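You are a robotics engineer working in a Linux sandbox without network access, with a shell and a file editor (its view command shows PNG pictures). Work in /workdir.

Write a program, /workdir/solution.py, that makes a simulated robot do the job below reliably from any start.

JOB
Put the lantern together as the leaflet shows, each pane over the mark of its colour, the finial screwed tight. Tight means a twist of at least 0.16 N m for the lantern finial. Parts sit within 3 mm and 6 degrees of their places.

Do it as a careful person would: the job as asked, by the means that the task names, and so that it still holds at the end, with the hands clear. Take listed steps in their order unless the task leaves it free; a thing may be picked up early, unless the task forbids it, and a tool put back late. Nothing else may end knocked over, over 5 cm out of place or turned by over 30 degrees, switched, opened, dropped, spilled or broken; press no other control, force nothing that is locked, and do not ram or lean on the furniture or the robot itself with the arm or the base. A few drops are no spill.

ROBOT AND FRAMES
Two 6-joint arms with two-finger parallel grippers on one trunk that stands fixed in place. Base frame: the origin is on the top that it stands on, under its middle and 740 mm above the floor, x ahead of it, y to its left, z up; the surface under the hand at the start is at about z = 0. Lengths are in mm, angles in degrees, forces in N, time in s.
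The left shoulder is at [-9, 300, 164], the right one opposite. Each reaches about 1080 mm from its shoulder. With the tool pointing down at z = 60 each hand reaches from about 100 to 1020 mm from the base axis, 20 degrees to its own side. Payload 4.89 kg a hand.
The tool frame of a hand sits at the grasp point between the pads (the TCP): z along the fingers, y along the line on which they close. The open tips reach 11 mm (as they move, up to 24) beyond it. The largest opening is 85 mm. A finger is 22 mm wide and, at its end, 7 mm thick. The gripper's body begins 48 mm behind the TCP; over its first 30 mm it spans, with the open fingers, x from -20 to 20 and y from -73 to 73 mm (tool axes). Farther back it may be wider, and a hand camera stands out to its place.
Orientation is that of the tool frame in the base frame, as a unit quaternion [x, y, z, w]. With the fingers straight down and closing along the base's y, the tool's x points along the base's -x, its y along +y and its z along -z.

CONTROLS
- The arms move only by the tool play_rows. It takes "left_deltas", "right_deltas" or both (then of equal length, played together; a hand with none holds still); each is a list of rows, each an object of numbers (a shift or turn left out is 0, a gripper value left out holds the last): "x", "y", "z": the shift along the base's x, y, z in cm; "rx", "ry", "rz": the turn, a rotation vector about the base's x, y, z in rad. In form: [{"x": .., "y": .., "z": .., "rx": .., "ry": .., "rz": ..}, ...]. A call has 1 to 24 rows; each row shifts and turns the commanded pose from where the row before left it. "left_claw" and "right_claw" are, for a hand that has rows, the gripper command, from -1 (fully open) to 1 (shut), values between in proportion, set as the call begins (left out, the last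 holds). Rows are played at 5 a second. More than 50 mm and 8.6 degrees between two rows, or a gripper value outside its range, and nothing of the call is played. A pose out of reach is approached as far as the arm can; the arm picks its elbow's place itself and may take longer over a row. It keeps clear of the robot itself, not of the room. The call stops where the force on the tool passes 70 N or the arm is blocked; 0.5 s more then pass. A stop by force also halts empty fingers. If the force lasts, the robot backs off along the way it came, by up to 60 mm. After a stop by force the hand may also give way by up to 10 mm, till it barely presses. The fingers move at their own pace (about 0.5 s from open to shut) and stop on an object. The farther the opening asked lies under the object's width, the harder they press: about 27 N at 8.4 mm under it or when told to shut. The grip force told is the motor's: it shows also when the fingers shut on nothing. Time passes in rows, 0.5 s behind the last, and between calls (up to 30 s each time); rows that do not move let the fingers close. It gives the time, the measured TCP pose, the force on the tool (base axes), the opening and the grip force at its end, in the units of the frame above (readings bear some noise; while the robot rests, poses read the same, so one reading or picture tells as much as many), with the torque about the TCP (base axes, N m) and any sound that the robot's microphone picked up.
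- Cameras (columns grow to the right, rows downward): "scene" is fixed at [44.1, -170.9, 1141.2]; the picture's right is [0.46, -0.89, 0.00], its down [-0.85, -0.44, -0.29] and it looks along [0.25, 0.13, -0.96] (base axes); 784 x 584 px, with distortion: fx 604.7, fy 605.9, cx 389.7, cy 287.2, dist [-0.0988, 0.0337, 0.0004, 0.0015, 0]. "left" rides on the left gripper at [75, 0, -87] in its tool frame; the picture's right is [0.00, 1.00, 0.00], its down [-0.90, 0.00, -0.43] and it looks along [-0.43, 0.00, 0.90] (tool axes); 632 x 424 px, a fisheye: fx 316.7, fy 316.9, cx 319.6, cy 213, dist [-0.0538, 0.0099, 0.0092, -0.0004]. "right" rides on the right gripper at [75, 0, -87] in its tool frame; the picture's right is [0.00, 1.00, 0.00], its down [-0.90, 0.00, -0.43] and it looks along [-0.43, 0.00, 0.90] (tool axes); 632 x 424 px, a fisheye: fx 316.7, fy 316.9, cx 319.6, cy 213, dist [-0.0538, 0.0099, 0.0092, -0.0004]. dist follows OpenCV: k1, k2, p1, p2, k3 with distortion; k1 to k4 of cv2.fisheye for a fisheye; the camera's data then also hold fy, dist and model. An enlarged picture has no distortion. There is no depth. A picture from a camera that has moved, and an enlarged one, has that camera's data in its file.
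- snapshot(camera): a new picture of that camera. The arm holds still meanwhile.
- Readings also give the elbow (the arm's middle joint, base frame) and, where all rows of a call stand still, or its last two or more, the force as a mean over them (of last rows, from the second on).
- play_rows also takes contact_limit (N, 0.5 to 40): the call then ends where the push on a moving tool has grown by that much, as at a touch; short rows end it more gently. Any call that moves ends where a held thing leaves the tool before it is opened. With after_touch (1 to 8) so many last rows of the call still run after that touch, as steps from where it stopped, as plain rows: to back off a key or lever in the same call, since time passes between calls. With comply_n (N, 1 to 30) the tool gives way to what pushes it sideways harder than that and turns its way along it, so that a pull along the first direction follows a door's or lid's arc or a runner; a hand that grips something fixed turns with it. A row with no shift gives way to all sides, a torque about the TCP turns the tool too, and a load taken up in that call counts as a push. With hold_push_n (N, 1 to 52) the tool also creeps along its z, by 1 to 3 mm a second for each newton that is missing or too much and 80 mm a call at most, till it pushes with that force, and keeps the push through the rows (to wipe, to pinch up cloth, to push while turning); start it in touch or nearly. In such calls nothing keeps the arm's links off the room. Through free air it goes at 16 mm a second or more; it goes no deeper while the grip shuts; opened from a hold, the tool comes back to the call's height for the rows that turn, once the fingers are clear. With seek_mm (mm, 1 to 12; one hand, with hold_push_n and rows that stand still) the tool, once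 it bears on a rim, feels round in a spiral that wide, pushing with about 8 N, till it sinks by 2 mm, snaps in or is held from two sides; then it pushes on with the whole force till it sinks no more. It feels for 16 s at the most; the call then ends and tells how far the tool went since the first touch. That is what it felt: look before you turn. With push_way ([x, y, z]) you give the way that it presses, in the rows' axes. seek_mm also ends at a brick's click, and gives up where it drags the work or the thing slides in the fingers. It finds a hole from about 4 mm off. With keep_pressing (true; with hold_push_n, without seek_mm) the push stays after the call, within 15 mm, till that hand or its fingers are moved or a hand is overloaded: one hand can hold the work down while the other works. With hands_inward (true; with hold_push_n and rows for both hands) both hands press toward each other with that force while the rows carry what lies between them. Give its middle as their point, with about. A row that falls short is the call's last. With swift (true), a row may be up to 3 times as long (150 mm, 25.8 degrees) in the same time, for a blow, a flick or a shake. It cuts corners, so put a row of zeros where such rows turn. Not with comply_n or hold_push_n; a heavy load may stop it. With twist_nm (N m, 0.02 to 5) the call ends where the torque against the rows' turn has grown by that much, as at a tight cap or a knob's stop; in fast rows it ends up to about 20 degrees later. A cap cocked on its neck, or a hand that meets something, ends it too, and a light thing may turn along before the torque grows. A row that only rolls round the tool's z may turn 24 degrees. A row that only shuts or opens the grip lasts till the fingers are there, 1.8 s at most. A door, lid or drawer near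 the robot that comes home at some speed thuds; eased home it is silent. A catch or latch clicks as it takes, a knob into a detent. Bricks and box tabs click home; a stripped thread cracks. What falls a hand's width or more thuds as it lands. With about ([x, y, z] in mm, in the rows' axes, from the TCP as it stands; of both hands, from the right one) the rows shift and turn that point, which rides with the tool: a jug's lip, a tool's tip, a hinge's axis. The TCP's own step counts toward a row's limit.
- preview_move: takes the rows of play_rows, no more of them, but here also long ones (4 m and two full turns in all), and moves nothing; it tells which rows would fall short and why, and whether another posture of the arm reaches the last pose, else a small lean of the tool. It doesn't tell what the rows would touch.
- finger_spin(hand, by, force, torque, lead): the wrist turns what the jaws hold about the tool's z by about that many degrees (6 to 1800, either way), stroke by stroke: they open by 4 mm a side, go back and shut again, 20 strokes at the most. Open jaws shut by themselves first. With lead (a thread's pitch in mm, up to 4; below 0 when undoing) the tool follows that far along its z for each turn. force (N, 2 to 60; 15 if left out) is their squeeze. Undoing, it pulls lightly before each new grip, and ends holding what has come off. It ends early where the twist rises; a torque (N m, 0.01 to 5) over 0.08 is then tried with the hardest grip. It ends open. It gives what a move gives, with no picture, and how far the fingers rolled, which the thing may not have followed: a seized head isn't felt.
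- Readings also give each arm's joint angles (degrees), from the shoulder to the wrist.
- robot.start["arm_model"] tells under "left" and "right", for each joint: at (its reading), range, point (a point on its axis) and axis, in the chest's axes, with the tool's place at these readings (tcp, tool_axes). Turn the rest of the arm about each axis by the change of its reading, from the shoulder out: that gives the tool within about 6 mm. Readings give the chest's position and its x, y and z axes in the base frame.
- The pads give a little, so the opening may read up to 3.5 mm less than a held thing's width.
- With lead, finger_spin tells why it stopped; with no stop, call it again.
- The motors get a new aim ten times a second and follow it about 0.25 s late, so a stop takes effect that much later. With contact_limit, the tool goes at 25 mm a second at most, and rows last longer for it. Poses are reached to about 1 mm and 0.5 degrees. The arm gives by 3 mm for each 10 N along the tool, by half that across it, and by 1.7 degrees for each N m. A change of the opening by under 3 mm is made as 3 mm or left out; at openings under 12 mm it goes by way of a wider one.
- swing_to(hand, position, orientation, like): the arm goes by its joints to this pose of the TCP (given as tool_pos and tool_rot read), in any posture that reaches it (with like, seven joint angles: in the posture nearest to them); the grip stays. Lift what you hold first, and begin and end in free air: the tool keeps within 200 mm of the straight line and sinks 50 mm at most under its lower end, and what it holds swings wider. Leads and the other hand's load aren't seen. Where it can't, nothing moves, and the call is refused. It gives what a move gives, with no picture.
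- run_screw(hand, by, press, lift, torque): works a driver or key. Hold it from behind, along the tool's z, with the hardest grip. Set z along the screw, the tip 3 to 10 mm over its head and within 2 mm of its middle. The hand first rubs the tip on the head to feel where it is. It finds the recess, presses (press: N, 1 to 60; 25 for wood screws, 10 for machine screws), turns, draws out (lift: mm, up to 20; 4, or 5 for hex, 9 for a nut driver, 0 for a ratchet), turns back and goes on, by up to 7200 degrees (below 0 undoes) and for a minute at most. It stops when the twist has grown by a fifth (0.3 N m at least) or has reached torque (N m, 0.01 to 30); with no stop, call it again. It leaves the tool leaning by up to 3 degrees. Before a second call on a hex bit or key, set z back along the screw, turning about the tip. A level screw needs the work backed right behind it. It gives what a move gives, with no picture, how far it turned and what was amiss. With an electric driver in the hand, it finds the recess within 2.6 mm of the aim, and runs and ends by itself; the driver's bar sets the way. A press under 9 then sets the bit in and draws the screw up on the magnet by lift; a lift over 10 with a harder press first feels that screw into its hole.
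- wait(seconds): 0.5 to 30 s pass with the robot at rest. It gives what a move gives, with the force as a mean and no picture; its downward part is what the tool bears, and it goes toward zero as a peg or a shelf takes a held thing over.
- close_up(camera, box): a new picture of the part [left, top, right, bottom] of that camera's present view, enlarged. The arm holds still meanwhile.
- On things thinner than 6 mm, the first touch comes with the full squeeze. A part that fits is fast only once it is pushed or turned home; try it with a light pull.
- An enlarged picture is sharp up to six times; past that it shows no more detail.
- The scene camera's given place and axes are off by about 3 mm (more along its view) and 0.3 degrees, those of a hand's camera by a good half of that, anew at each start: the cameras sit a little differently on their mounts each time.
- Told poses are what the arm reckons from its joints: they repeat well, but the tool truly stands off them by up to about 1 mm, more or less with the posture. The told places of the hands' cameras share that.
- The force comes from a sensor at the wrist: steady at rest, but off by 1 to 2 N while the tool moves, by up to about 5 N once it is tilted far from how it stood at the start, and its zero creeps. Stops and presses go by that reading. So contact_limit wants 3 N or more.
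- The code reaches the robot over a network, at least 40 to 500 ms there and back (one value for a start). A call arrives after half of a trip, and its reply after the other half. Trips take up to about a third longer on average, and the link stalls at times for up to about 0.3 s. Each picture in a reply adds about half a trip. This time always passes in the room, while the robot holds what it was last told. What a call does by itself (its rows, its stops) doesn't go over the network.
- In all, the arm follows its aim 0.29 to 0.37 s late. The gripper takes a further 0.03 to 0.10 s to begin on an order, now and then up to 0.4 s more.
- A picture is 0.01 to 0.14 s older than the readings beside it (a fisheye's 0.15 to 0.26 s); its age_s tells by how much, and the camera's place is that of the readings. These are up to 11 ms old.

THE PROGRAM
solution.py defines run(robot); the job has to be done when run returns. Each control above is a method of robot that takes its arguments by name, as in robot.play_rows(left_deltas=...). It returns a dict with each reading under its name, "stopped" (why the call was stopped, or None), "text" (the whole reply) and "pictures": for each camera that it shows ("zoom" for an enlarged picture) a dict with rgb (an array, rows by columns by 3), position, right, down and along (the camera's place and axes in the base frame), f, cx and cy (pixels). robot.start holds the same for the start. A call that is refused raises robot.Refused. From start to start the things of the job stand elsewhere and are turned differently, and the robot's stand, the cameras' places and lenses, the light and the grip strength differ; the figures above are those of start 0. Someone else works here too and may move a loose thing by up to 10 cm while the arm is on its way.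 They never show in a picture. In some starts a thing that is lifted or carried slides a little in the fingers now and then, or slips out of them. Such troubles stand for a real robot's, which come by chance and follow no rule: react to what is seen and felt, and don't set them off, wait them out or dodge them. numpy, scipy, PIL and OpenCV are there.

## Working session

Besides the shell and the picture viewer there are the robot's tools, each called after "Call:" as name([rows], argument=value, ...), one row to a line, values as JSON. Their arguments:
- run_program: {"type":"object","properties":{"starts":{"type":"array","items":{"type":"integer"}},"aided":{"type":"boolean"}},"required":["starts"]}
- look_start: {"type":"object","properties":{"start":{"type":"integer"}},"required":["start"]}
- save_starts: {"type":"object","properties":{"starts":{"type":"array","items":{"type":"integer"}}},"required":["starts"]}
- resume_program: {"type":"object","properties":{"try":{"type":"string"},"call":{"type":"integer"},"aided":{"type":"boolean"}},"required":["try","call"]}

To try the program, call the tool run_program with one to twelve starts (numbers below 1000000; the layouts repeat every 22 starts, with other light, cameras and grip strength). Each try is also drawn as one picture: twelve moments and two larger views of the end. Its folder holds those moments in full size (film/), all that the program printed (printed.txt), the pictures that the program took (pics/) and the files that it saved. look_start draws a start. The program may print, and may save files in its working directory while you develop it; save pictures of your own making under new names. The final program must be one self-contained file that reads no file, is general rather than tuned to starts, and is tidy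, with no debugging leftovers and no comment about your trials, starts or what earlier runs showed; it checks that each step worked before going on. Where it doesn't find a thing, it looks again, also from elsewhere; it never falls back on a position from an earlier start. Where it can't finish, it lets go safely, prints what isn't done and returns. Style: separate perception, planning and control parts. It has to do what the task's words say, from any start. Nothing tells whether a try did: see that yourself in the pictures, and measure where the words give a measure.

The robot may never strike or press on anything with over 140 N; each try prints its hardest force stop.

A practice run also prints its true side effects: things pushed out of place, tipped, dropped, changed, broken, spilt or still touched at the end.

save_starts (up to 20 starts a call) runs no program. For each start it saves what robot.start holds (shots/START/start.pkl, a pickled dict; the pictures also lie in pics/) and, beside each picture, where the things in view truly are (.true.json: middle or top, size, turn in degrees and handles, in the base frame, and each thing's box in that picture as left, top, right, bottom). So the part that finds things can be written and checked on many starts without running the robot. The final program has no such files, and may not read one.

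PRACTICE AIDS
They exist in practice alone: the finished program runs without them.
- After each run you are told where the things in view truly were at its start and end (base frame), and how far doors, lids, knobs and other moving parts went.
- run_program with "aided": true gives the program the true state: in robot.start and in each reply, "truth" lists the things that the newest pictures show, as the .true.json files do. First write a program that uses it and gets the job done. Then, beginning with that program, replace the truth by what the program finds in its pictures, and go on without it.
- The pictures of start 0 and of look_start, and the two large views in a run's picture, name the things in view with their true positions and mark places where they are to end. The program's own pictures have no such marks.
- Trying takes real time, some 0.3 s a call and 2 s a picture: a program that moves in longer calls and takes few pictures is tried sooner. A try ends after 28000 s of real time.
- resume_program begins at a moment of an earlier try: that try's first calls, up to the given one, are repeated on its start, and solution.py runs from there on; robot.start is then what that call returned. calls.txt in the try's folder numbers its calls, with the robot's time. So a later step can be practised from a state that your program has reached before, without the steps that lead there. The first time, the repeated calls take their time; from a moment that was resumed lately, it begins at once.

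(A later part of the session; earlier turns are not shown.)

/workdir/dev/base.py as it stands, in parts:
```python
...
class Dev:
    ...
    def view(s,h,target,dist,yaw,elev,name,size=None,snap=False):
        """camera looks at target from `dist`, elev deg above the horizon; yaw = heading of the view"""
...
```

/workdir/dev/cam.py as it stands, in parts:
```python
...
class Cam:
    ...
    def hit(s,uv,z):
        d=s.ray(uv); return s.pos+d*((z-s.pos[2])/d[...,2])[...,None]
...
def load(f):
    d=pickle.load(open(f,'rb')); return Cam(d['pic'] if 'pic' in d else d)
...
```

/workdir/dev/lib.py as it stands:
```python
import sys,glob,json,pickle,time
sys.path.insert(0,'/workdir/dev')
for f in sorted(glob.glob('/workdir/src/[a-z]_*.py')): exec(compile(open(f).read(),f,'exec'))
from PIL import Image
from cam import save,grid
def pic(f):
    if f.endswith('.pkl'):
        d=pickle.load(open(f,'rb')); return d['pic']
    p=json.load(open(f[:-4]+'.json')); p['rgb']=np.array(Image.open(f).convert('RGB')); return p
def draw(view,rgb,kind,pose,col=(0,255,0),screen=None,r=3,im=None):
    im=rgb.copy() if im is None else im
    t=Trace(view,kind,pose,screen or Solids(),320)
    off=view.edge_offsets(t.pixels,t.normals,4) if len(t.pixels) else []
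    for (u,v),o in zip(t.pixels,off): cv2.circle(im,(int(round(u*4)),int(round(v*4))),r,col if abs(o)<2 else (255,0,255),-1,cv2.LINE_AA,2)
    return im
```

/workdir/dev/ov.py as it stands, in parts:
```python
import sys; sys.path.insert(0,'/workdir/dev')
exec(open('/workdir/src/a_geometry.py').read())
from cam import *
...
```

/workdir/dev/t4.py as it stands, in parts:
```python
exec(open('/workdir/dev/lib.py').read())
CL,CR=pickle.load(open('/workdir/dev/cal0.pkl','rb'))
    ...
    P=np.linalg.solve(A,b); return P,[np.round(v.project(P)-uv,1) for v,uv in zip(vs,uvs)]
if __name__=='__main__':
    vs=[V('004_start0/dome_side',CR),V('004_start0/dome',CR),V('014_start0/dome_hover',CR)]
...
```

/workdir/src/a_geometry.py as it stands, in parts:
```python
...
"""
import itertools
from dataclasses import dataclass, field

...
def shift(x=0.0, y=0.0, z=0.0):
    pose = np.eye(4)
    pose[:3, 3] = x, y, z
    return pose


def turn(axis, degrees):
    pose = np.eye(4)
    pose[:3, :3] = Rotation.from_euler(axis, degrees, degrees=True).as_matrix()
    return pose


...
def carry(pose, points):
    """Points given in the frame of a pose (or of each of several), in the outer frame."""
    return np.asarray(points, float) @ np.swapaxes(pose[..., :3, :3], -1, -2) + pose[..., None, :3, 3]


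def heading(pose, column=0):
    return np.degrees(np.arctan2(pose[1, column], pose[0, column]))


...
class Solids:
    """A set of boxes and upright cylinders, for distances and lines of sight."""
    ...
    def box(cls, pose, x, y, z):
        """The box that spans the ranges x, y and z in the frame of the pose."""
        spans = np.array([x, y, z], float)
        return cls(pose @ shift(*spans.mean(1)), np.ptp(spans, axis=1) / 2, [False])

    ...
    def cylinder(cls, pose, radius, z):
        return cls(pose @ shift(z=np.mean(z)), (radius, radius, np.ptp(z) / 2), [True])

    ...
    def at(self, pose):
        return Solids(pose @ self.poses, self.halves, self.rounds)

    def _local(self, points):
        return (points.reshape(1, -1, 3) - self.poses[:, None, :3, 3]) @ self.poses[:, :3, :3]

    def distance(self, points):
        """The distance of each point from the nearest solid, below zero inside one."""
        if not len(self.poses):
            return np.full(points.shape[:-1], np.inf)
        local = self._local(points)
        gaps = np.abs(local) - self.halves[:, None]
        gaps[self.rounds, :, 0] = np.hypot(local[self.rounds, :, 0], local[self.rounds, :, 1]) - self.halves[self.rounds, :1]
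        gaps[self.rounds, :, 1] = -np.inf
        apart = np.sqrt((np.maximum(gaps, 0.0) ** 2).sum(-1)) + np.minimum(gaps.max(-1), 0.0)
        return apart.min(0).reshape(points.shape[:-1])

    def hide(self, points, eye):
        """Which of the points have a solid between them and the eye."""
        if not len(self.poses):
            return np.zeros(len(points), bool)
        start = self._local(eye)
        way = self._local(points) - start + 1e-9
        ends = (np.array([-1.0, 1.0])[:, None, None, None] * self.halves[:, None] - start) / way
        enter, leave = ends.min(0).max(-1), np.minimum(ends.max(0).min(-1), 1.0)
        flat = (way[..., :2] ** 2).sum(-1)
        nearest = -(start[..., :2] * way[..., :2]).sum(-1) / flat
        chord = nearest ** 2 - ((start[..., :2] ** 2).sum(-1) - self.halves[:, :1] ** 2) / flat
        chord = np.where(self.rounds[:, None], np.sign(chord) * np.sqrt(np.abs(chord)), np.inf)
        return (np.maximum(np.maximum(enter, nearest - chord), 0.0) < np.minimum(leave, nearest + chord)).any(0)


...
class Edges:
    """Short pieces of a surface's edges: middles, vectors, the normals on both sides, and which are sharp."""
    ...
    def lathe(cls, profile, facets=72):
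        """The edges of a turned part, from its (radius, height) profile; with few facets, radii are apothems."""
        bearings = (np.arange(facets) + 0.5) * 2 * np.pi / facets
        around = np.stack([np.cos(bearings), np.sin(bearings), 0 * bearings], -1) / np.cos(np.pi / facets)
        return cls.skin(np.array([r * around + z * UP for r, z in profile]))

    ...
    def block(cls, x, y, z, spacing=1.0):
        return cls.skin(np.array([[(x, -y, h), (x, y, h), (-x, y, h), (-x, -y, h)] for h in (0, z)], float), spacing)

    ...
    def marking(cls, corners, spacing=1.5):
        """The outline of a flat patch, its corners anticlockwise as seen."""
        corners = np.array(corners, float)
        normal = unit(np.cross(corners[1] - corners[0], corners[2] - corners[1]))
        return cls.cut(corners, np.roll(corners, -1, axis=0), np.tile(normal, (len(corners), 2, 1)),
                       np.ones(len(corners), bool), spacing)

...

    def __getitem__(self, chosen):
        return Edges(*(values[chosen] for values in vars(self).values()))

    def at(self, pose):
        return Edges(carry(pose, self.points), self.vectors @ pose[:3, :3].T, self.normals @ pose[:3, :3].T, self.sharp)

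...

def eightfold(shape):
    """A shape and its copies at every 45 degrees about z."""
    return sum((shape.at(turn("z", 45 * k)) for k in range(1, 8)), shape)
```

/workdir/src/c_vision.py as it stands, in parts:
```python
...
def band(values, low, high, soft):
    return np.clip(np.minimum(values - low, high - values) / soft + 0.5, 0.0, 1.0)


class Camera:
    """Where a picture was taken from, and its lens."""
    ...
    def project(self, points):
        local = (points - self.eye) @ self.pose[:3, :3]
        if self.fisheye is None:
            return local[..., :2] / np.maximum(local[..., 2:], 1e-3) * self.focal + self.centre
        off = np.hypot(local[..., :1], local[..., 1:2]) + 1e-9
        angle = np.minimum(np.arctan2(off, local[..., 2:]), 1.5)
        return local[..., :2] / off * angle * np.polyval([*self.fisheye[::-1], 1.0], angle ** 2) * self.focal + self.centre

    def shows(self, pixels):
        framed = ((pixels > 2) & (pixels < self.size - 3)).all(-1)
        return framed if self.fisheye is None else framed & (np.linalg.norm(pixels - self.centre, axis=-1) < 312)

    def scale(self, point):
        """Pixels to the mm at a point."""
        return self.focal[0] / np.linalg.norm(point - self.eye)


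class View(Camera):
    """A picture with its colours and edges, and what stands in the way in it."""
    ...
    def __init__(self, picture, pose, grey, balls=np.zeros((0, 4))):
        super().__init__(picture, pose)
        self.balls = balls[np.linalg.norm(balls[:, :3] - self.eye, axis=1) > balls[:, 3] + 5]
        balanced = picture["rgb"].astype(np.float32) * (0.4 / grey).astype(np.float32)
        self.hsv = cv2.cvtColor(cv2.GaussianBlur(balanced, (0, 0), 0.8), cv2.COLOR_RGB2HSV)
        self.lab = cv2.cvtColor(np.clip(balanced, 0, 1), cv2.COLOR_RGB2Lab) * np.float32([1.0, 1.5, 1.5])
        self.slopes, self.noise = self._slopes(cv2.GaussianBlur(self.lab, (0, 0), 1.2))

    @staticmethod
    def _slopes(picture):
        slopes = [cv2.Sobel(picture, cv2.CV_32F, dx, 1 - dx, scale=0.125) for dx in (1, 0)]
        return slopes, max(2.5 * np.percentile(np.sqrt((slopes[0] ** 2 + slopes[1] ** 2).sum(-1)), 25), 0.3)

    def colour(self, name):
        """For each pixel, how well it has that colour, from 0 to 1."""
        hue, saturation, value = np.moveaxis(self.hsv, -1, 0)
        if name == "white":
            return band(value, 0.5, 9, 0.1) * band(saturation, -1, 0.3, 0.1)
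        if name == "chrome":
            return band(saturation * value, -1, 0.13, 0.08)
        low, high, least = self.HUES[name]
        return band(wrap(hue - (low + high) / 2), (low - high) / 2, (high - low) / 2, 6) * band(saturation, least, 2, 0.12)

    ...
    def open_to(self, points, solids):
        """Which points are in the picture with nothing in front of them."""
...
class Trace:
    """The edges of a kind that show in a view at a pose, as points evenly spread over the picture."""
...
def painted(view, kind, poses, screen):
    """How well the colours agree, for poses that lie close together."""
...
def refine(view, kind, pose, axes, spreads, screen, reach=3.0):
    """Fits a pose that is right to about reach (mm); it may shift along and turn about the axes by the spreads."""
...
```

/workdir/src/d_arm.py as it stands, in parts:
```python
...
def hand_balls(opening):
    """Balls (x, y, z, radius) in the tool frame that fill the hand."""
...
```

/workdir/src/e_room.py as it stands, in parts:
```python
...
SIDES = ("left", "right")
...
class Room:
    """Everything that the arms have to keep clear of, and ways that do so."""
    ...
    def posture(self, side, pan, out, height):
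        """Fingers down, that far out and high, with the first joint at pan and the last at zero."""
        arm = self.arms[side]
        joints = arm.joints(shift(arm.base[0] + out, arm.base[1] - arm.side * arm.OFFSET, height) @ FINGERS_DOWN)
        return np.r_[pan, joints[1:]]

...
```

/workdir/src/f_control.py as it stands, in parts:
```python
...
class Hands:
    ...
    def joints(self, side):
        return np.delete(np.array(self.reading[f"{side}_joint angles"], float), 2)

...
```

View /workdir/pics/m.png

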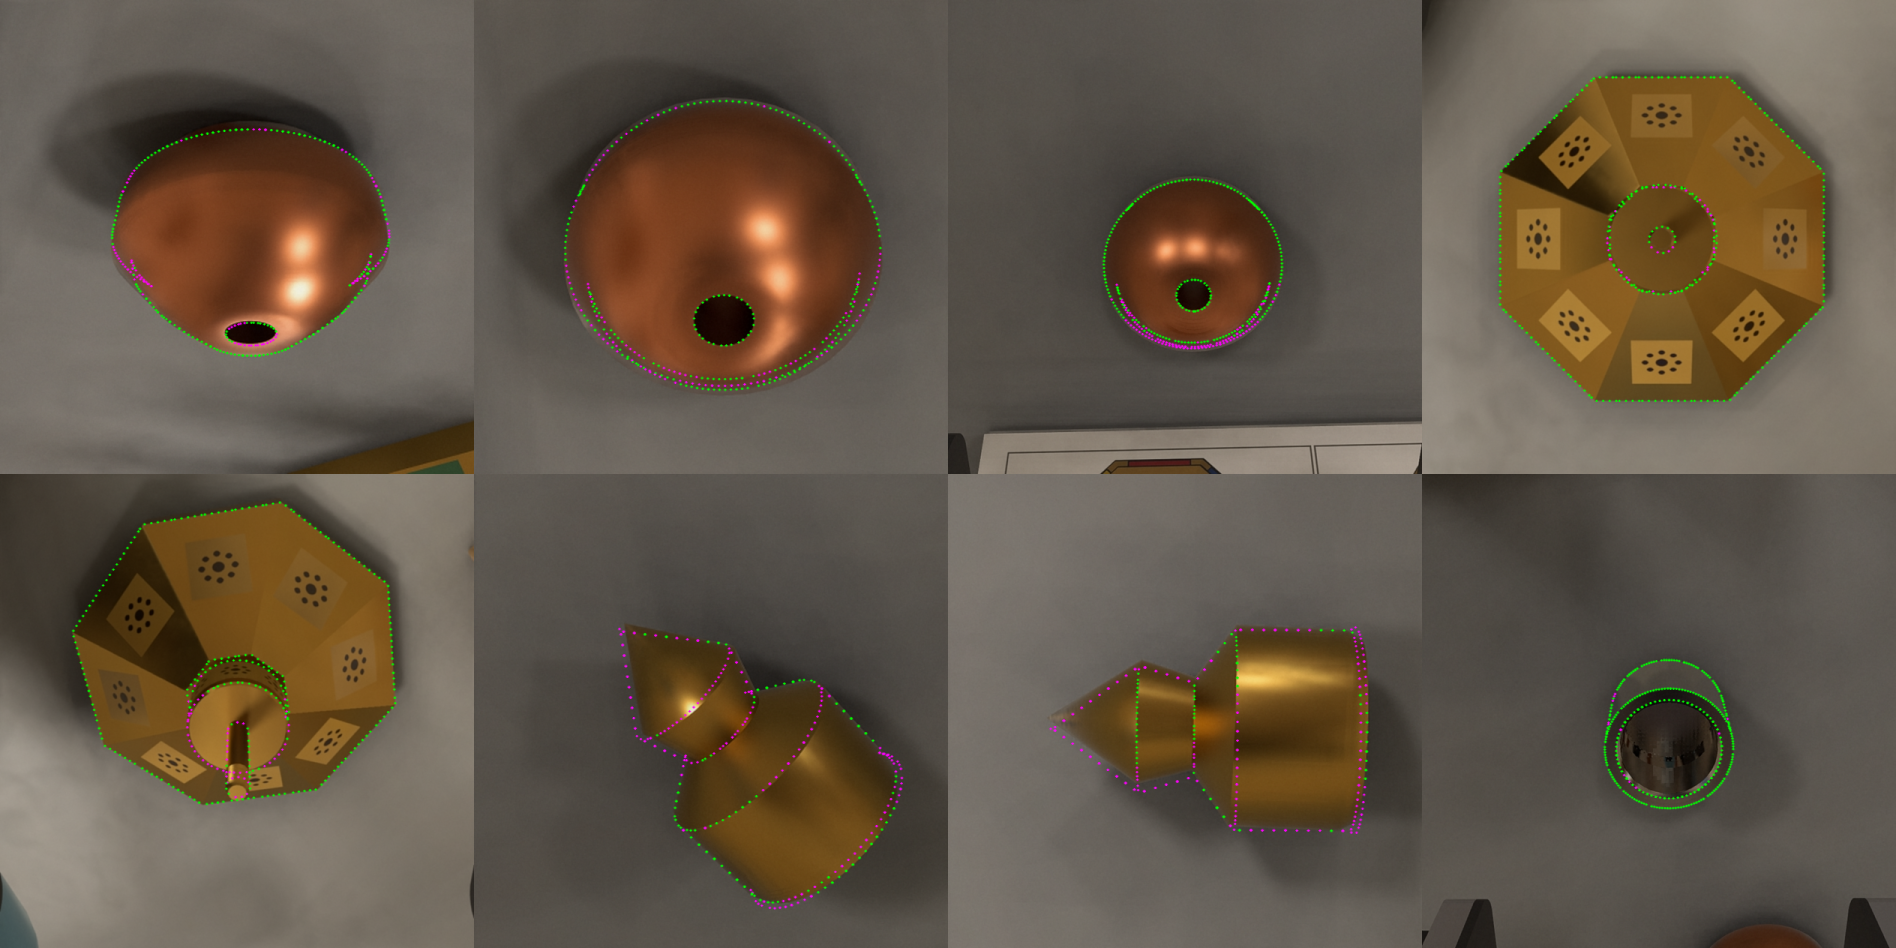

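```bash
cd /workdir; python3 - <<'E'
s=open('src/a_geometry.py').read()
s=s.replace('''    def __getitem__(self, chosen):''','''    def __mul__(self, weight):
        return Edges(self.points, self.vectors * weight, self.normals, self.sharp)

    def __getitem__(self, chosen):''')
s=s.replace('''    def hide(self, points, eye):''','''    def top(self, point, radius):
        """The height of the highest solid within a radius of the vertical through a point."""
        tops = self.poses[:, 2, 3] + (np.abs(self.poses[:, 2, :3]) * self.halves).sum(1)
        line = np.c_[np.tile(point[:2], (30, 1)), np.linspace(0, 290, 30)]
        return float(tops[self._gaps(line).min(1) < radius].max(initial=0.0))

    def hide(self, points, eye):''')
s=s.replace('''    def distance(self, points):
        """The distance of each point from the nearest solid, below zero inside one."""
        if not len(self.poses):
            return np.full(points.shape[:-1], np.inf)
        local = self._local(points)
''','''    def _gaps(self, points):
        local = self._local(points)
''').replace('''        apart = np.sqrt((np.maximum(gaps, 0.0) ** 2).sum(-1)) + np.minimum(gaps.max(-1), 0.0)
        return apart.min(0).reshape(points.shape[:-1])
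''','''        return np.sqrt((np.maximum(gaps, 0.0) ** 2).sum(-1)) + np.minimum(gaps.max(-1), 0.0)

    def distance(self, points):
        """The distance of each point from the nearest solid, below zero inside one."""
        return self._gaps(points).min(0, initial=np.inf).reshape(points.shape[:-1])
''').replace('''        if not len(self.poses):
            return np.zeros(len(points), bool)
''','')
open('src/a_geometry.py','w').write(s)
E
cat > src/b_parts.py <<'E'


# ============================================================================ the parts

PANE_COLOURS = ("red", "yellow", "green", "blue")    # the leaflet's order
MARK_COLOURS = ("green", "blue", "red", "yellow") * 2    # anticlockwise from the frame's x axis
HERE = shift()


@dataclass(eq=False)
class Kind:
    """A kind of thing, in its own frame: the origin under its middle, z up as it is fitted."""
    name: str
    size: tuple    # width, height
    edges: Edges
    paint: dict    # colour: points that show it
    solids: Solids
    core: Solids = field(default_factory=Solids)    # what hides its own edges
    period: float = 0.0    # the turn about z after which it looks the same; 0 for turned parts
    pitches: tuple = (0,)    # how far it can be tipped over and lie still

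    def resting(self, pitch):
        """Its pose on the table with its middle over the origin."""
        width, height = self.size
        return shift(z=(width if pitch == 90 else height) / 2) @ turn("y", pitch) @ shift(z=-height / 2)

    def stances(self):
        """The ways in which it can rest there, close enough together for a search."""
        step = min(10.0, 700 / max(self.size)) if self.period != 360 else 5.0
        return np.array([turn("z", yaw) @ self.resting(pitch) for pitch in self.pitches
                         for yaw in np.arange(0, 360 if pitch == 90 else self.period or 1, step)])


def inside(radius, low, high):
    """Points spread through an upright cylinder."""
    around = np.radians(np.arange(0, 360, 60))
    return np.array([(radius * np.cos(a + z), radius * np.sin(a + z), z) for z in np.linspace(low, high, 4) for a in around])


def spread(x, y, z):
    return np.array(list(itertools.product(x, y, z)), float)


def disc(along, across):
    around = np.radians(np.arange(0, 360, 15))
    return Edges.marking(np.stack([along * np.cos(around), across * np.sin(around), 0 * around], -1))


def rectangle(x, y, spacing=1.5):
    return Edges.marking([(x[0], y[0], 0), (x[1], y[0], 0), (x[1], y[1], 0), (x[0], y[1], 0)], spacing)


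def stack(*tiers):
    """Upright cylinders, each given by its radius and its top."""
    return together(Solids.cylinder(HERE, radius, (0, top)) for radius, top in tiers)


def frame_kind():
    posts = eightfold(together(Solids.box(HERE, (57, 67), lips, (24, 116)) for lips in ((16, 27), (-27, -16))))
    spots = spread((41, 51), (-9, 0, 9), [24])
    paint = {colour: np.vstack([carry(turn("z", 45 * k + half), spots) for half in (0, 180)])
             for k, colour in enumerate(MARK_COLOURS[:4])}
    marks = eightfold(rectangle((37, 55), (-15, 15)).at(shift(z=24)))
    return Kind("frame", (160, 116), marks, paint, posts + stack((84, 23), (22.8, 33)), posts, 180)


def roof_kind():
    dots = eightfold(disc(1.95, 2.5).at(shift(52.7, 0, 27.7) @ turn("y", 35.4)))
    edges = Edges.lathe([(72.8, 13.2), (20.7, 50.2)], 8) + dots * 2 + Edges.lathe([(20, 52), (20, 75)])
    paint = np.vstack([inside(30, 15, 40), inside(58, 12, 16)])
    return Kind("roof", (150, 121), edges, {"brass": paint},
                stack((79, 25), (61, 38), (41, 50), (20, 75), (4, 121)), stack((19, 74)), 45)


def leaflet_kind():
    sheet = shift(0, -96, 0) @ turn("x", 63.2)
    paint = carry(sheet, spread(np.linspace(-200, 200, 11), np.linspace(10, 287, 8), [0]))
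    solids = (Solids.box(sheet, (-210, 210), (0, 297), (-4, 0)) + Solids.box(HERE, (-210, 210), (38, 97), (0, 265))
              + Solids.box(HERE, (-210, 210), (-30, 38), (0, 130)))
    return Kind("leaflet", (420, 265), rectangle((-210, 210), (0, 297), 8).at(sheet), {"white": paint}, solids, period=360)


def rack_kind():
    bars = together(rectangle((-34, 34), bar) for bar in ((-92, -75), (-69, -27), (-21, 21), (27, 69), (75, 92)))
    paint = spread((-28, 0, 28), (-84, -58, -38, -10, 10, 38, 58, 84), [28])
    return Kind("rack", (184, 28), bars.at(shift(z=28)), {"wood": paint},
                Solids.box(HERE, (-34, 34), (-92, 92), (0, 28)), period=180)


def pane_kind(colour):
    edges = Edges.block(20, 2, 91)
    across = np.abs(edges.vectors[:, 1]) > 0
    return Kind(f"{colour} pane", (40, 91), edges[~across] + edges[across] * 5,
                {colour: spread((-15, -5, 5, 15), [0], (75, 85, 90.5))},
                Solids.box(HERE, (-20, 20), (-2, 2), (0, 91)), period=180)


def dome_kind():
    profile = [(12, 0), (18, 3), (21.6, 6), (24, 10), (25.1, 14), (24.3, 17), (21.6, 22), (18.4, 26), (14, 30), (8.7, 34)]
    skin = Edges.lathe(profile)
    holes = disc(4.55, 4.55).at(shift(z=34)) + disc(4.55, 4.55).at(turn("y", 180))
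    return Kind("dome", (50, 34), skin[~skin.sharp] + holes * 3, {"copper": inside(13, 8, 22)},
                stack((25.3, 24), (17, 34)), pitches=(0, 180))


FRAME, ROOF, LEAFLET, RACK, DOME = frame_kind(), roof_kind(), leaflet_kind(), rack_kind(), dome_kind()
PANES = {colour: pane_kind(colour) for colour in PANE_COLOURS}
CUP = Kind("cup", (36, 30), Edges.lathe([(18, 0), (18, 30), (14.8, 30)]), {"grey": inside(10, 8, 28)},
           stack((18, 30)), pitches=(0, 90, 180))
CANDLE = Kind("candle", (26, 66), Edges.lathe([(13, 0), (13, 66)]) + Edges.lathe([(0.7, 66), (0.7, 71)]) * 2,
              {"wax": inside(7, 20, 66)}, stack((13, 66)), Solids.cylinder(HERE, 12, (1, 65)), pitches=(0, 90))
FINIAL = Kind("finial", (26, 39.5), Edges.lathe([(12.4, 0), (13, 1.2), (13, 16), (6, 21.5), (8, 28.5), (0.3, 39.5)]),
              {"brass": np.vstack([inside(6, 4, 13), inside(2, 20, 30)])}, stack((13, 18), (8, 39.5)),
              Solids.cylinder(HERE, 12, (1, 16)) + Solids.cylinder(HERE, 5, (16, 31)), pitches=(0, 90))
RACK_SLOTS = [shift(0, y, 12) for y in (-72, -24, 24, 72)]


@dataclass(eq=False)
class Thing:
    kind: Kind
    pose: np.ndarray
    held: bool = False

    def solids(self):
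        return self.kind.solids.at(self.pose)

    def middle(self):
        return (self.pose @ shift(z=self.kind.size[1] / 2))[:3, 3]
E
python3 - <<'E'
s=open('/workdir/src/a_geometry.py').read()
s=s[:s.index('def eightfold')]+'''def together(shapes):
    return functools.reduce(operator.add, shapes)


def eightfold(shape):
    """A shape and its copies at every 45 degrees about z."""
    return together(shape.at(turn("z", 45 * k)) for k in range(8))
'''
s=s.replace("import itertools\n","import functools\nimport itertools\nimport operator\n")
open('/workdir/src/a_geometry.py','w').write(s)
s=open('/workdir/src/c_vision.py').read()
s=s.replace('''        self.slopes, self.noise = self._slopes(cv2.GaussianBlur(self.lab, (0, 0), 1.2))
''','''        self.slopes, self.noise = self._slopes(cv2.GaussianBlur(self.lab, (0, 0), 1.2))
        self.colour = functools.cache(self._colour)
''').replace('''    def colour(self, name):''','''    def _colour(self, name):''').replace('''        if name == "chrome":
            return band(saturation * value, -1, 0.13, 0.08)
''','''        if name == "wax":
            return band(value, 0.3, 9, 0.2) * band(saturation, -1, 0.36, 0.1)
        if name == "grey":
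            return band(saturation * value, -1, 0.13, 0.08)
        if name == "glint":
            contrast = np.abs(self.lab[..., 0] - cv2.medianBlur(self.lab[..., 0].astype(np.uint8), 41))
            return self.colour("grey") * np.clip(contrast / 12 - 0.15, 0, 1)
        if name == "marks":
            return np.minimum(3 * sum(self.colour(mark) for mark in ("red", "green", "blue")), 1) + self.colour("brass")
''')
s+='''

def search(view, kind, stances, radius, screen, rise=0.7):
    """The best fit of a kind that rests in one of the stances, shifted by up to the radius."""
    step = max(radius / 12, 1.0)
    shifts = np.tile(HERE, (25 * 25, 1, 1))
    shifts[:, :3, 3] = np.roll(spread(np.arange(-12, 13) * step, np.arange(-12, 13) * step, [0]), 0, axis=1)
    coarseness = max(1.0, step * view.scale(stances[0][:3, 3]) / 1.3)
    grain = view.grain(coarseness)
    leads = []
    for stance in stances:
        trace = Trace(view, kind, stance, screen, 90)
        across, down = trace.normals.T
        poses = shifts @ stance
        found = view.at(grain, view.project(carry(poses, trace.points)), coarseness)
        edges = (found[..., 0] * (across ** 2 - down ** 2) + found[..., 1] * 2 * across * down).sum(1) / max(len(down), 40)
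        scores = (edges + 0.1) * (painted(view, kind, poses, screen) + 0.2)
        leads.append((scores.max(), poses[scores.argmax()]))
    leads.sort(key=lambda lead: -lead[0])
    fits = [refine(view, kind, pose, shift(*Thing(kind, pose).middle()), (8, 8, rise, 0, 0, 8), screen, 1.5 * step + 1)
            for _, pose in leads[:4]]
    return max(fits, key=lambda fit: fit.merit)


HINTS = {FRAME: ("marks", 110), ROOF: ("brass", 110), RACK: ("wood", 70), LEAFLET: ("white", 200),
         CUP: ("glint", 28), CANDLE: ("white", 22), DOME: ("copper", 36), FINIAL: ("brass", 20)}


def hints(view, kind, screen):
    """Points where a wide view has a patch of the kind's colour and size, the clearest first."""
    colour, size = HINTS[kind]
    cell = 4.0
    height = np.vstack(list(kind.paint.values()))[:, 2].mean()
    cells = np.stack([*np.meshgrid(np.arange(-100, 780, cell), np.arange(-950, 950, cell)), ], -1)
    cells = np.dstack([cells, np.full(cells.shape[:2], height)])
    painted_cells = view.at(view.colour(colour), view.project(cells))
    width = size / cell
    clear = ndimage.gaussian_filter(painted_cells, width / 3) - ndimage.gaussian_filter(painted_cells, width)
    peaks = (clear == ndimage.maximum_filter(clear, int(width))) & (clear > 0.1)
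    points = cells[peaks][np.argsort(-clear[peaks])]
    return points[view.open_to(points, screen)], np.sort(clear[peaks])[::-1][view.open_to(points, screen)]
'''
open('/workdir/src/c_vision.py','w').write(s)
E
cat > dev/t6.py <<'E'
exec(open('/workdir/dev/lib.py').read())
LAY=json.load(open('/workdir/dev/layouts.json'))
KN={'frame':FRAME,'roof':ROOF,'holder':RACK,'leaflet':LEAFLET,'cup':CUP,'candle':CANDLE,'dome':DOME,'finial':FINIAL,'pane':PANES['red']}
def layout(s):
    L=[list(t) for t in LAY[str(s%22)]]
    if s%22==1 and not any(t[0]=='dome' for t in L): L.append(['dome',[38,-544,17],0])
    out=[]
    for n,c,y in L:
        if n=='holder' or any(t.kind is KN[n] and np.hypot(*(t.middle()[:2]-c[:2]))<20 for t in out): continue
        P=shift(c[0],c[1],12 if n=='pane' else 0)@turn('z',y)
        if n=='finial': P=P@FINIAL.resting(90)
        out.append(Thing(KN[n],P))
    panes=[t for t in out if t.kind is KN['pane']]; fr=[t for t in out if t.kind is FRAME][0]
    for sg in (-1,1):
        g=sorted([p for p in panes if (p.pose[1,3]-fr.pose[1,3])*sg>0],key=lambda p:p.pose[1,3])
        assert len(g)==4,(s,len(g))
        out.append(Thing(RACK,shift(*np.mean([p.pose[:2,3] for p in g],0),0)@turn('z',heading(g[0].pose))))
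        for p,c in zip(g[::int(sg)],('red','blue','green','yellow') if sg>0 else ('yellow','red','blue','green')): p.kind=PANES[c]
    return out
def table_grey(p):
    c=Camera(p); cells=spread(np.arange(100,500,10),np.arange(-450,450,10),[0]); uv=c.project(cells); uv=uv[c.shows(uv)].astype(int)
    px=p['rgb'][uv[:,1],uv[:,0]].astype(float); s=np.ptp(px,axis=1)/(px.max(1)+1); return np.median(px[s<np.percentile(s,60)],0)
if __name__=='__main__':
  for s in range(1,11):
    st=pickle.load(open(f'/workdir/shots/{s}/start.pkl','rb')); R=Room(st); T=layout(s)
    for side in SIDES:
        f=sorted(glob.glob(f'/workdir/runs/020_start{s}/pics/*_{side}.png'))[1]; p=pic(f)
        balls=[]
        for sd in SIDES:
            q=R.posture(sd,st[sd+'_joint angles'][0],400,450); q[3]-=25; q[5]=q[0]; c,r=R.arms[sd].balls(q,hand_balls(85)); balls.append(np.c_[c,r])
        g=table_grey(p); v=View(p,None,g,np.vstack(balls)); line=f'{s} {side[0]} {g.astype(int)} '
        order=[LEAFLET,FRAME,ROOF,RACK,DOME,CANDLE,FINIAL,CUP]
        for k in order:
            scr=together([R.trunk]+[t.solids() for t in T if t.kind in order[:order.index(k)] or ('pane' in t.kind.name and order.index(k)>3)])
            pts,val=hints(v,k,scr); hit=[]
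            for t in T:
                if t.kind is k:
                    c=carry(t.pose,np.vstack(list(k.paint.values()))).mean(0)
                    if not v.open_to(c[None],scr)[0]: hit.append('hid'); continue
                    d=np.linalg.norm(v.project(pts)-v.project(c),axis=1)/v.scale(c) if len(pts) else np.array([999])
                    hit.append(f'#{d.argmin()}:{d.min():.0f}/{val[d.argmin()]:.2f}' if d.min()<k.size[0]*.5+5 else 'MISS')
            line+=f"{k.name[:3]}[{len(pts)}]{','.join(hit)} "
        print(line)
E
python3 dev/t6.py
```

```text
1 l [101  97  86] lea[6]hid fra[6]#1:8/0.53 roo[2]#0:6/0.66 rac[10]#1:43/0.49,#0:48/0.54 dom[18]hid can[40]#0:13/0.65 fin[3]hid cup[75]#4:5/0.47 
1 r [107  98  86] lea[6]hid fra[4]#1:6/0.52 roo[2]#0:16/0.56 rac[13]#0:45/0.56,#6:27/0.23 dom[13]#0:6/0.62 can[45]#0:5/0.63 fin[6]#0:5/0.50 cup[46]#0:4/0.62 
2 l [111 107  99] lea[3]hid fra[4]#1:4/0.53 roo[1]#0:2/0.65 rac[14]hid,hid dom[27]hid can[28]hid fin[0]hid cup[37]hid 
2 r [115 109  98] lea[4]#2:50/0.32 fra[5]#1:3/0.52 roo[1]#0:11/0.63 rac[23]#1:43/0.50,#4:65/0.36 dom[22]#0:3/0.63 can[41]#0:9/0.59 fin[6]#0:7/0.54 cup[93]#0:4/0.58 
3 l [100  95  86] lea[5]hid fra[3]#1:30/0.41 roo[2]#0:11/0.60 rac[15]#0:58/0.59,#1:49/0.56 dom[27]#0:4/0.65 can[56]#0:17/0.62 fin[5]#0:7/0.60 cup[56]#2:8/0.50 
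3 r [98 95 85] lea[4]hid fra[6]#1:8/0.51 roo[4]#0:17/0.63 rac[16]#0:59/0.52,#15:30/0.10 dom[24]#0:6/0.65 can[43]#0:3/0.66 fin[12]#0:6/0.51 cup[68]#0:4/0.55 
4 l [102  95  85] lea[3]hid fra[5]#2:5/0.53 roo[2]#0:5/0.65 rac[14]#1:50/0.48,#0:49/0.54 dom[26]hid can[35]#24:16/0.22 fin[4]hid cup[60]hid 
4 r [94 90 81] lea[5]hid fra[3]#1:12/0.53 roo[1]#0:16/0.62 rac[24]#0:50/0.50,#16:27/0.21 dom[30]#0:1/0.63 can[51]#11:11/0.38 fin[9]#0:4/0.46 cup[59]#0:5/0.56 
5 l [95 91 82] lea[3]#1:88/0.43 fra[4]#1:8/0.53 roo[3]#0:3/0.65 rac[18]#1:42/0.51,#0:48/0.57 dom[29]#0:2/0.64 can[53]#8:7/0.44 fin[7]#0:5/0.61 cup[77]#6:10/0.45 
5 r [91 89 82] lea[2]hid fra[3]#0:4/0.55 roo[1]hid rac[20]#0:6/0.53,#12:45/0.21 dom[22]#0:0/0.64 can[31]#0:10/0.64 fin[7]#1:5/0.51 cup[45]#7:4/0.43 
6 l [99 94 87] lea[4]#2:22/0.42 fra[4]#1:6/0.51 roo[3]#0:6/0.65 rac[22]#5:50/0.38,#0:49/0.53 dom[38]#0:5/0.63 can[61]MISS fin[8]#0:5/0.59 cup[80]#0:7/0.51 
6 r [103  95  85] lea[2]hid fra[3]#0:9/0.54 roo[1]hid rac[16]#0:42/0.54,hid dom[26]#0:6/0.63 can[23]#0:8/0.64 fin[4]#0:7/0.62 cup[39]#0:7/0.57 
7 l [124 115 103] lea[4]#1:35/0.44 fra[3]#1:8/0.54 roo[1]#0:13/0.64 rac[19]#1:48/0.50,#3:42/0.49 dom[29]#0:5/0.63 can[45]MISS fin[3]#0:1/0.52 cup[49]hid 
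7 r [111 104  92] lea[2]hid fra[3]#0:10/0.54 roo[1]hid rac[15]#1:48/0.46,hid dom[31]#0:0/0.64 can[26]#0:8/0.63 fin[8]#0:1/0.57 cup[46]#1:15/0.51 
8 l [87 88 81] lea[5]#1:117/0.31 fra[4]#1:3/0.51 roo[2]#0:20/0.59 rac[17]#2:50/0.46,#1:44/0.49 dom[29]#0:4/0.67 can[36]#0:15/0.64 fin[3]hid cup[61]#50:7/0.16 
8 r [107 100  88] lea[5]hid fra[4]#0:4/0.54 roo[3]#0:23/0.52 rac[18]#1:7/0.50,#3:63/0.39 dom[17]#0:1/0.66 can[45]#0:4/0.66 fin[6]#0:5/0.56 cup[48]#4:3/0.44 
9 l [97 95 86] lea[5]hid fra[7]#1:9/0.52 roo[2]#0:6/0.66 rac[15]#1:43/0.48,#0:45/0.56 dom[29]#0:3/0.66 can[46]#0:16/0.62 fin[2]hid cup[56]#7:5/0.44 
9 r [95 91 84] lea[4]hid fra[4]#1:9/0.52 roo[2]#0:14/0.63 rac[22]#0:43/0.49,#16:41/0.17 dom[37]#0:3/0.66 can[54]#0:6/0.64 fin[8]#0:5/0.58 cup[77]#26:4/0.34 
10 l [117 115 104] lea[4]#1:34/0.43 fra[3]#1:3/0.53 roo[2]#0:9/0.63 rac[18]#0:45/0.57,#2:42/0.47 dom[32]#0:1/0.63 can[52]#2:8/0.47 fin[3]#0:2/0.55 cup[51]MISS 
10 r [113 109  91] lea[2]hid fra[2]#0:8/0.52 roo[1]hid rac[18]#3:14/0.46,hid dom[28]#0:5/0.64 can[29]MISS fin[4]hid cup[45]#12:9/0.39 
```

```bash
cd /workdir && ls -la . src dev && wc -l src/*
```

```text
.:
total 76
drwxr-xr-x  8 agent agent  4096 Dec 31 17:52 .
drwxr-xr-x 22 root  root   4096 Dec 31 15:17 ..
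drwxr-xr-x  2 agent agent  4096 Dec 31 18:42 dev
-rwxr-xr-x  1 agent agent   142 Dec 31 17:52 mk.sh
-rw-r--r--  1 agent agent   620 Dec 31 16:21 mont.py
drwxr-xr-x  2 agent agent  4096 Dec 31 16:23 pics
drwxr-xr-x 35 agent agent  4096 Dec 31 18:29 runs
drwxr-xr-x 42 agent agent  4096 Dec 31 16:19 shots
-rw-r--r--  1 agent agent 25574 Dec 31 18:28 solution.py
drwxr-xr-x  2 agent agent  4096 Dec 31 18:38 src
drwxr-xr-x  3 agent agent  4096 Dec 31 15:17 start0
-rw-r--r--  1 agent agent   783 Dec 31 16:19 truth.py

dev:
total 128
drwxr-xr-x 2 agent agent  4096 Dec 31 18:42 .
drwxr-xr-x 8 agent agent  4096 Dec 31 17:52 ..
-rw-r--r-- 1 agent agent  2320 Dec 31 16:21 base.py
-rw-r--r-- 1 agent agent   440 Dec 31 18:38 cal0.pkl
-rw-r--r-- 1 agent agent  3563 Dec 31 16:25 cam.py
-rw-r--r-- 1 agent agent  1461 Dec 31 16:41 collect1.py
-rw-r--r-- 1 agent agent  2750 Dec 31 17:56 exp1.py
-rw-r--r-- 1 agent agent  3014 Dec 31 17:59 exp2.py
-rw-r--r-- 1 agent agent  5288 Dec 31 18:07 exp3.py
-rw-r--r-- 1 agent agent   579 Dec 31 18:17 exp4.py
-rw-r--r-- 1 agent agent  2859 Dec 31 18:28 exp5.py
-rw-r--r-- 1 agent agent  1712 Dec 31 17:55 exp_common.py
-rw-r--r-- 1 agent agent  1870 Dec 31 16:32 kin.py
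-rw-r--r-- 1 agent agent   687 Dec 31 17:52 lay0.py
-rw-r--r-- 1 agent agent 14196 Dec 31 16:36 layouts.json
-rw-r--r-- 1 agent agent   783 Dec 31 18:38 lib.py
-rw-r--r-- 1 agent agent   346 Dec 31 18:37 ov.py
-rw-r--r-- 1 agent agent  4665 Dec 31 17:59 start0.py
-rw-r--r-- 1 agent agent   521 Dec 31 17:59 t1.py
-rw-r--r-- 1 agent agent  1063 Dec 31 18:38 t2.py
-rw-r--r-- 1 agent agent  1842 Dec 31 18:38 t3.py
-rw-r--r-- 1 agent agent  2619 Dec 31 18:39 t4.py
-rw-r--r-- 1 agent agent  2507 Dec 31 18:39 t5.py
-rw-r--r-- 1 agent agent  2791 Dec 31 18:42 t6.py
-rw-r--r-- 1 agent agent  1334 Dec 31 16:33 t_kin.py
-rw-r--r-- 1 agent agent   770 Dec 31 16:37 t_prev.py
-rw-r--r-- 1 agent agent   821 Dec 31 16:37 tmp_parts.py

src:
total 64
drwxr-xr-x 2 agent agent  4096 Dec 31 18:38 .
drwxr-xr-x 8 agent agent  4096 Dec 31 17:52 ..
-rw-r--r-- 1 agent agent  9007 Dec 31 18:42 a_geometry.py
-rw-r--r-- 1 agent agent  5926 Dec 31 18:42 b_parts.py
-rw-r--r-- 1 agent agent 12768 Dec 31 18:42 c_vision.py
-rw-r--r-- 1 agent agent  4837 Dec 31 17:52 d_arm.py
-rw-r--r-- 1 agent agent  7185 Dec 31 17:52 e_room.py
-rw-r--r-- 1 agent agent  2344 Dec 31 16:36 f_control.py
  219 src/a_geometry.py
  128 src/b_parts.py
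  238 src/c_vision.py
   90 src/d_arm.py
  142 src/e_room.py
   60 src/f_control.py
  877 total
```

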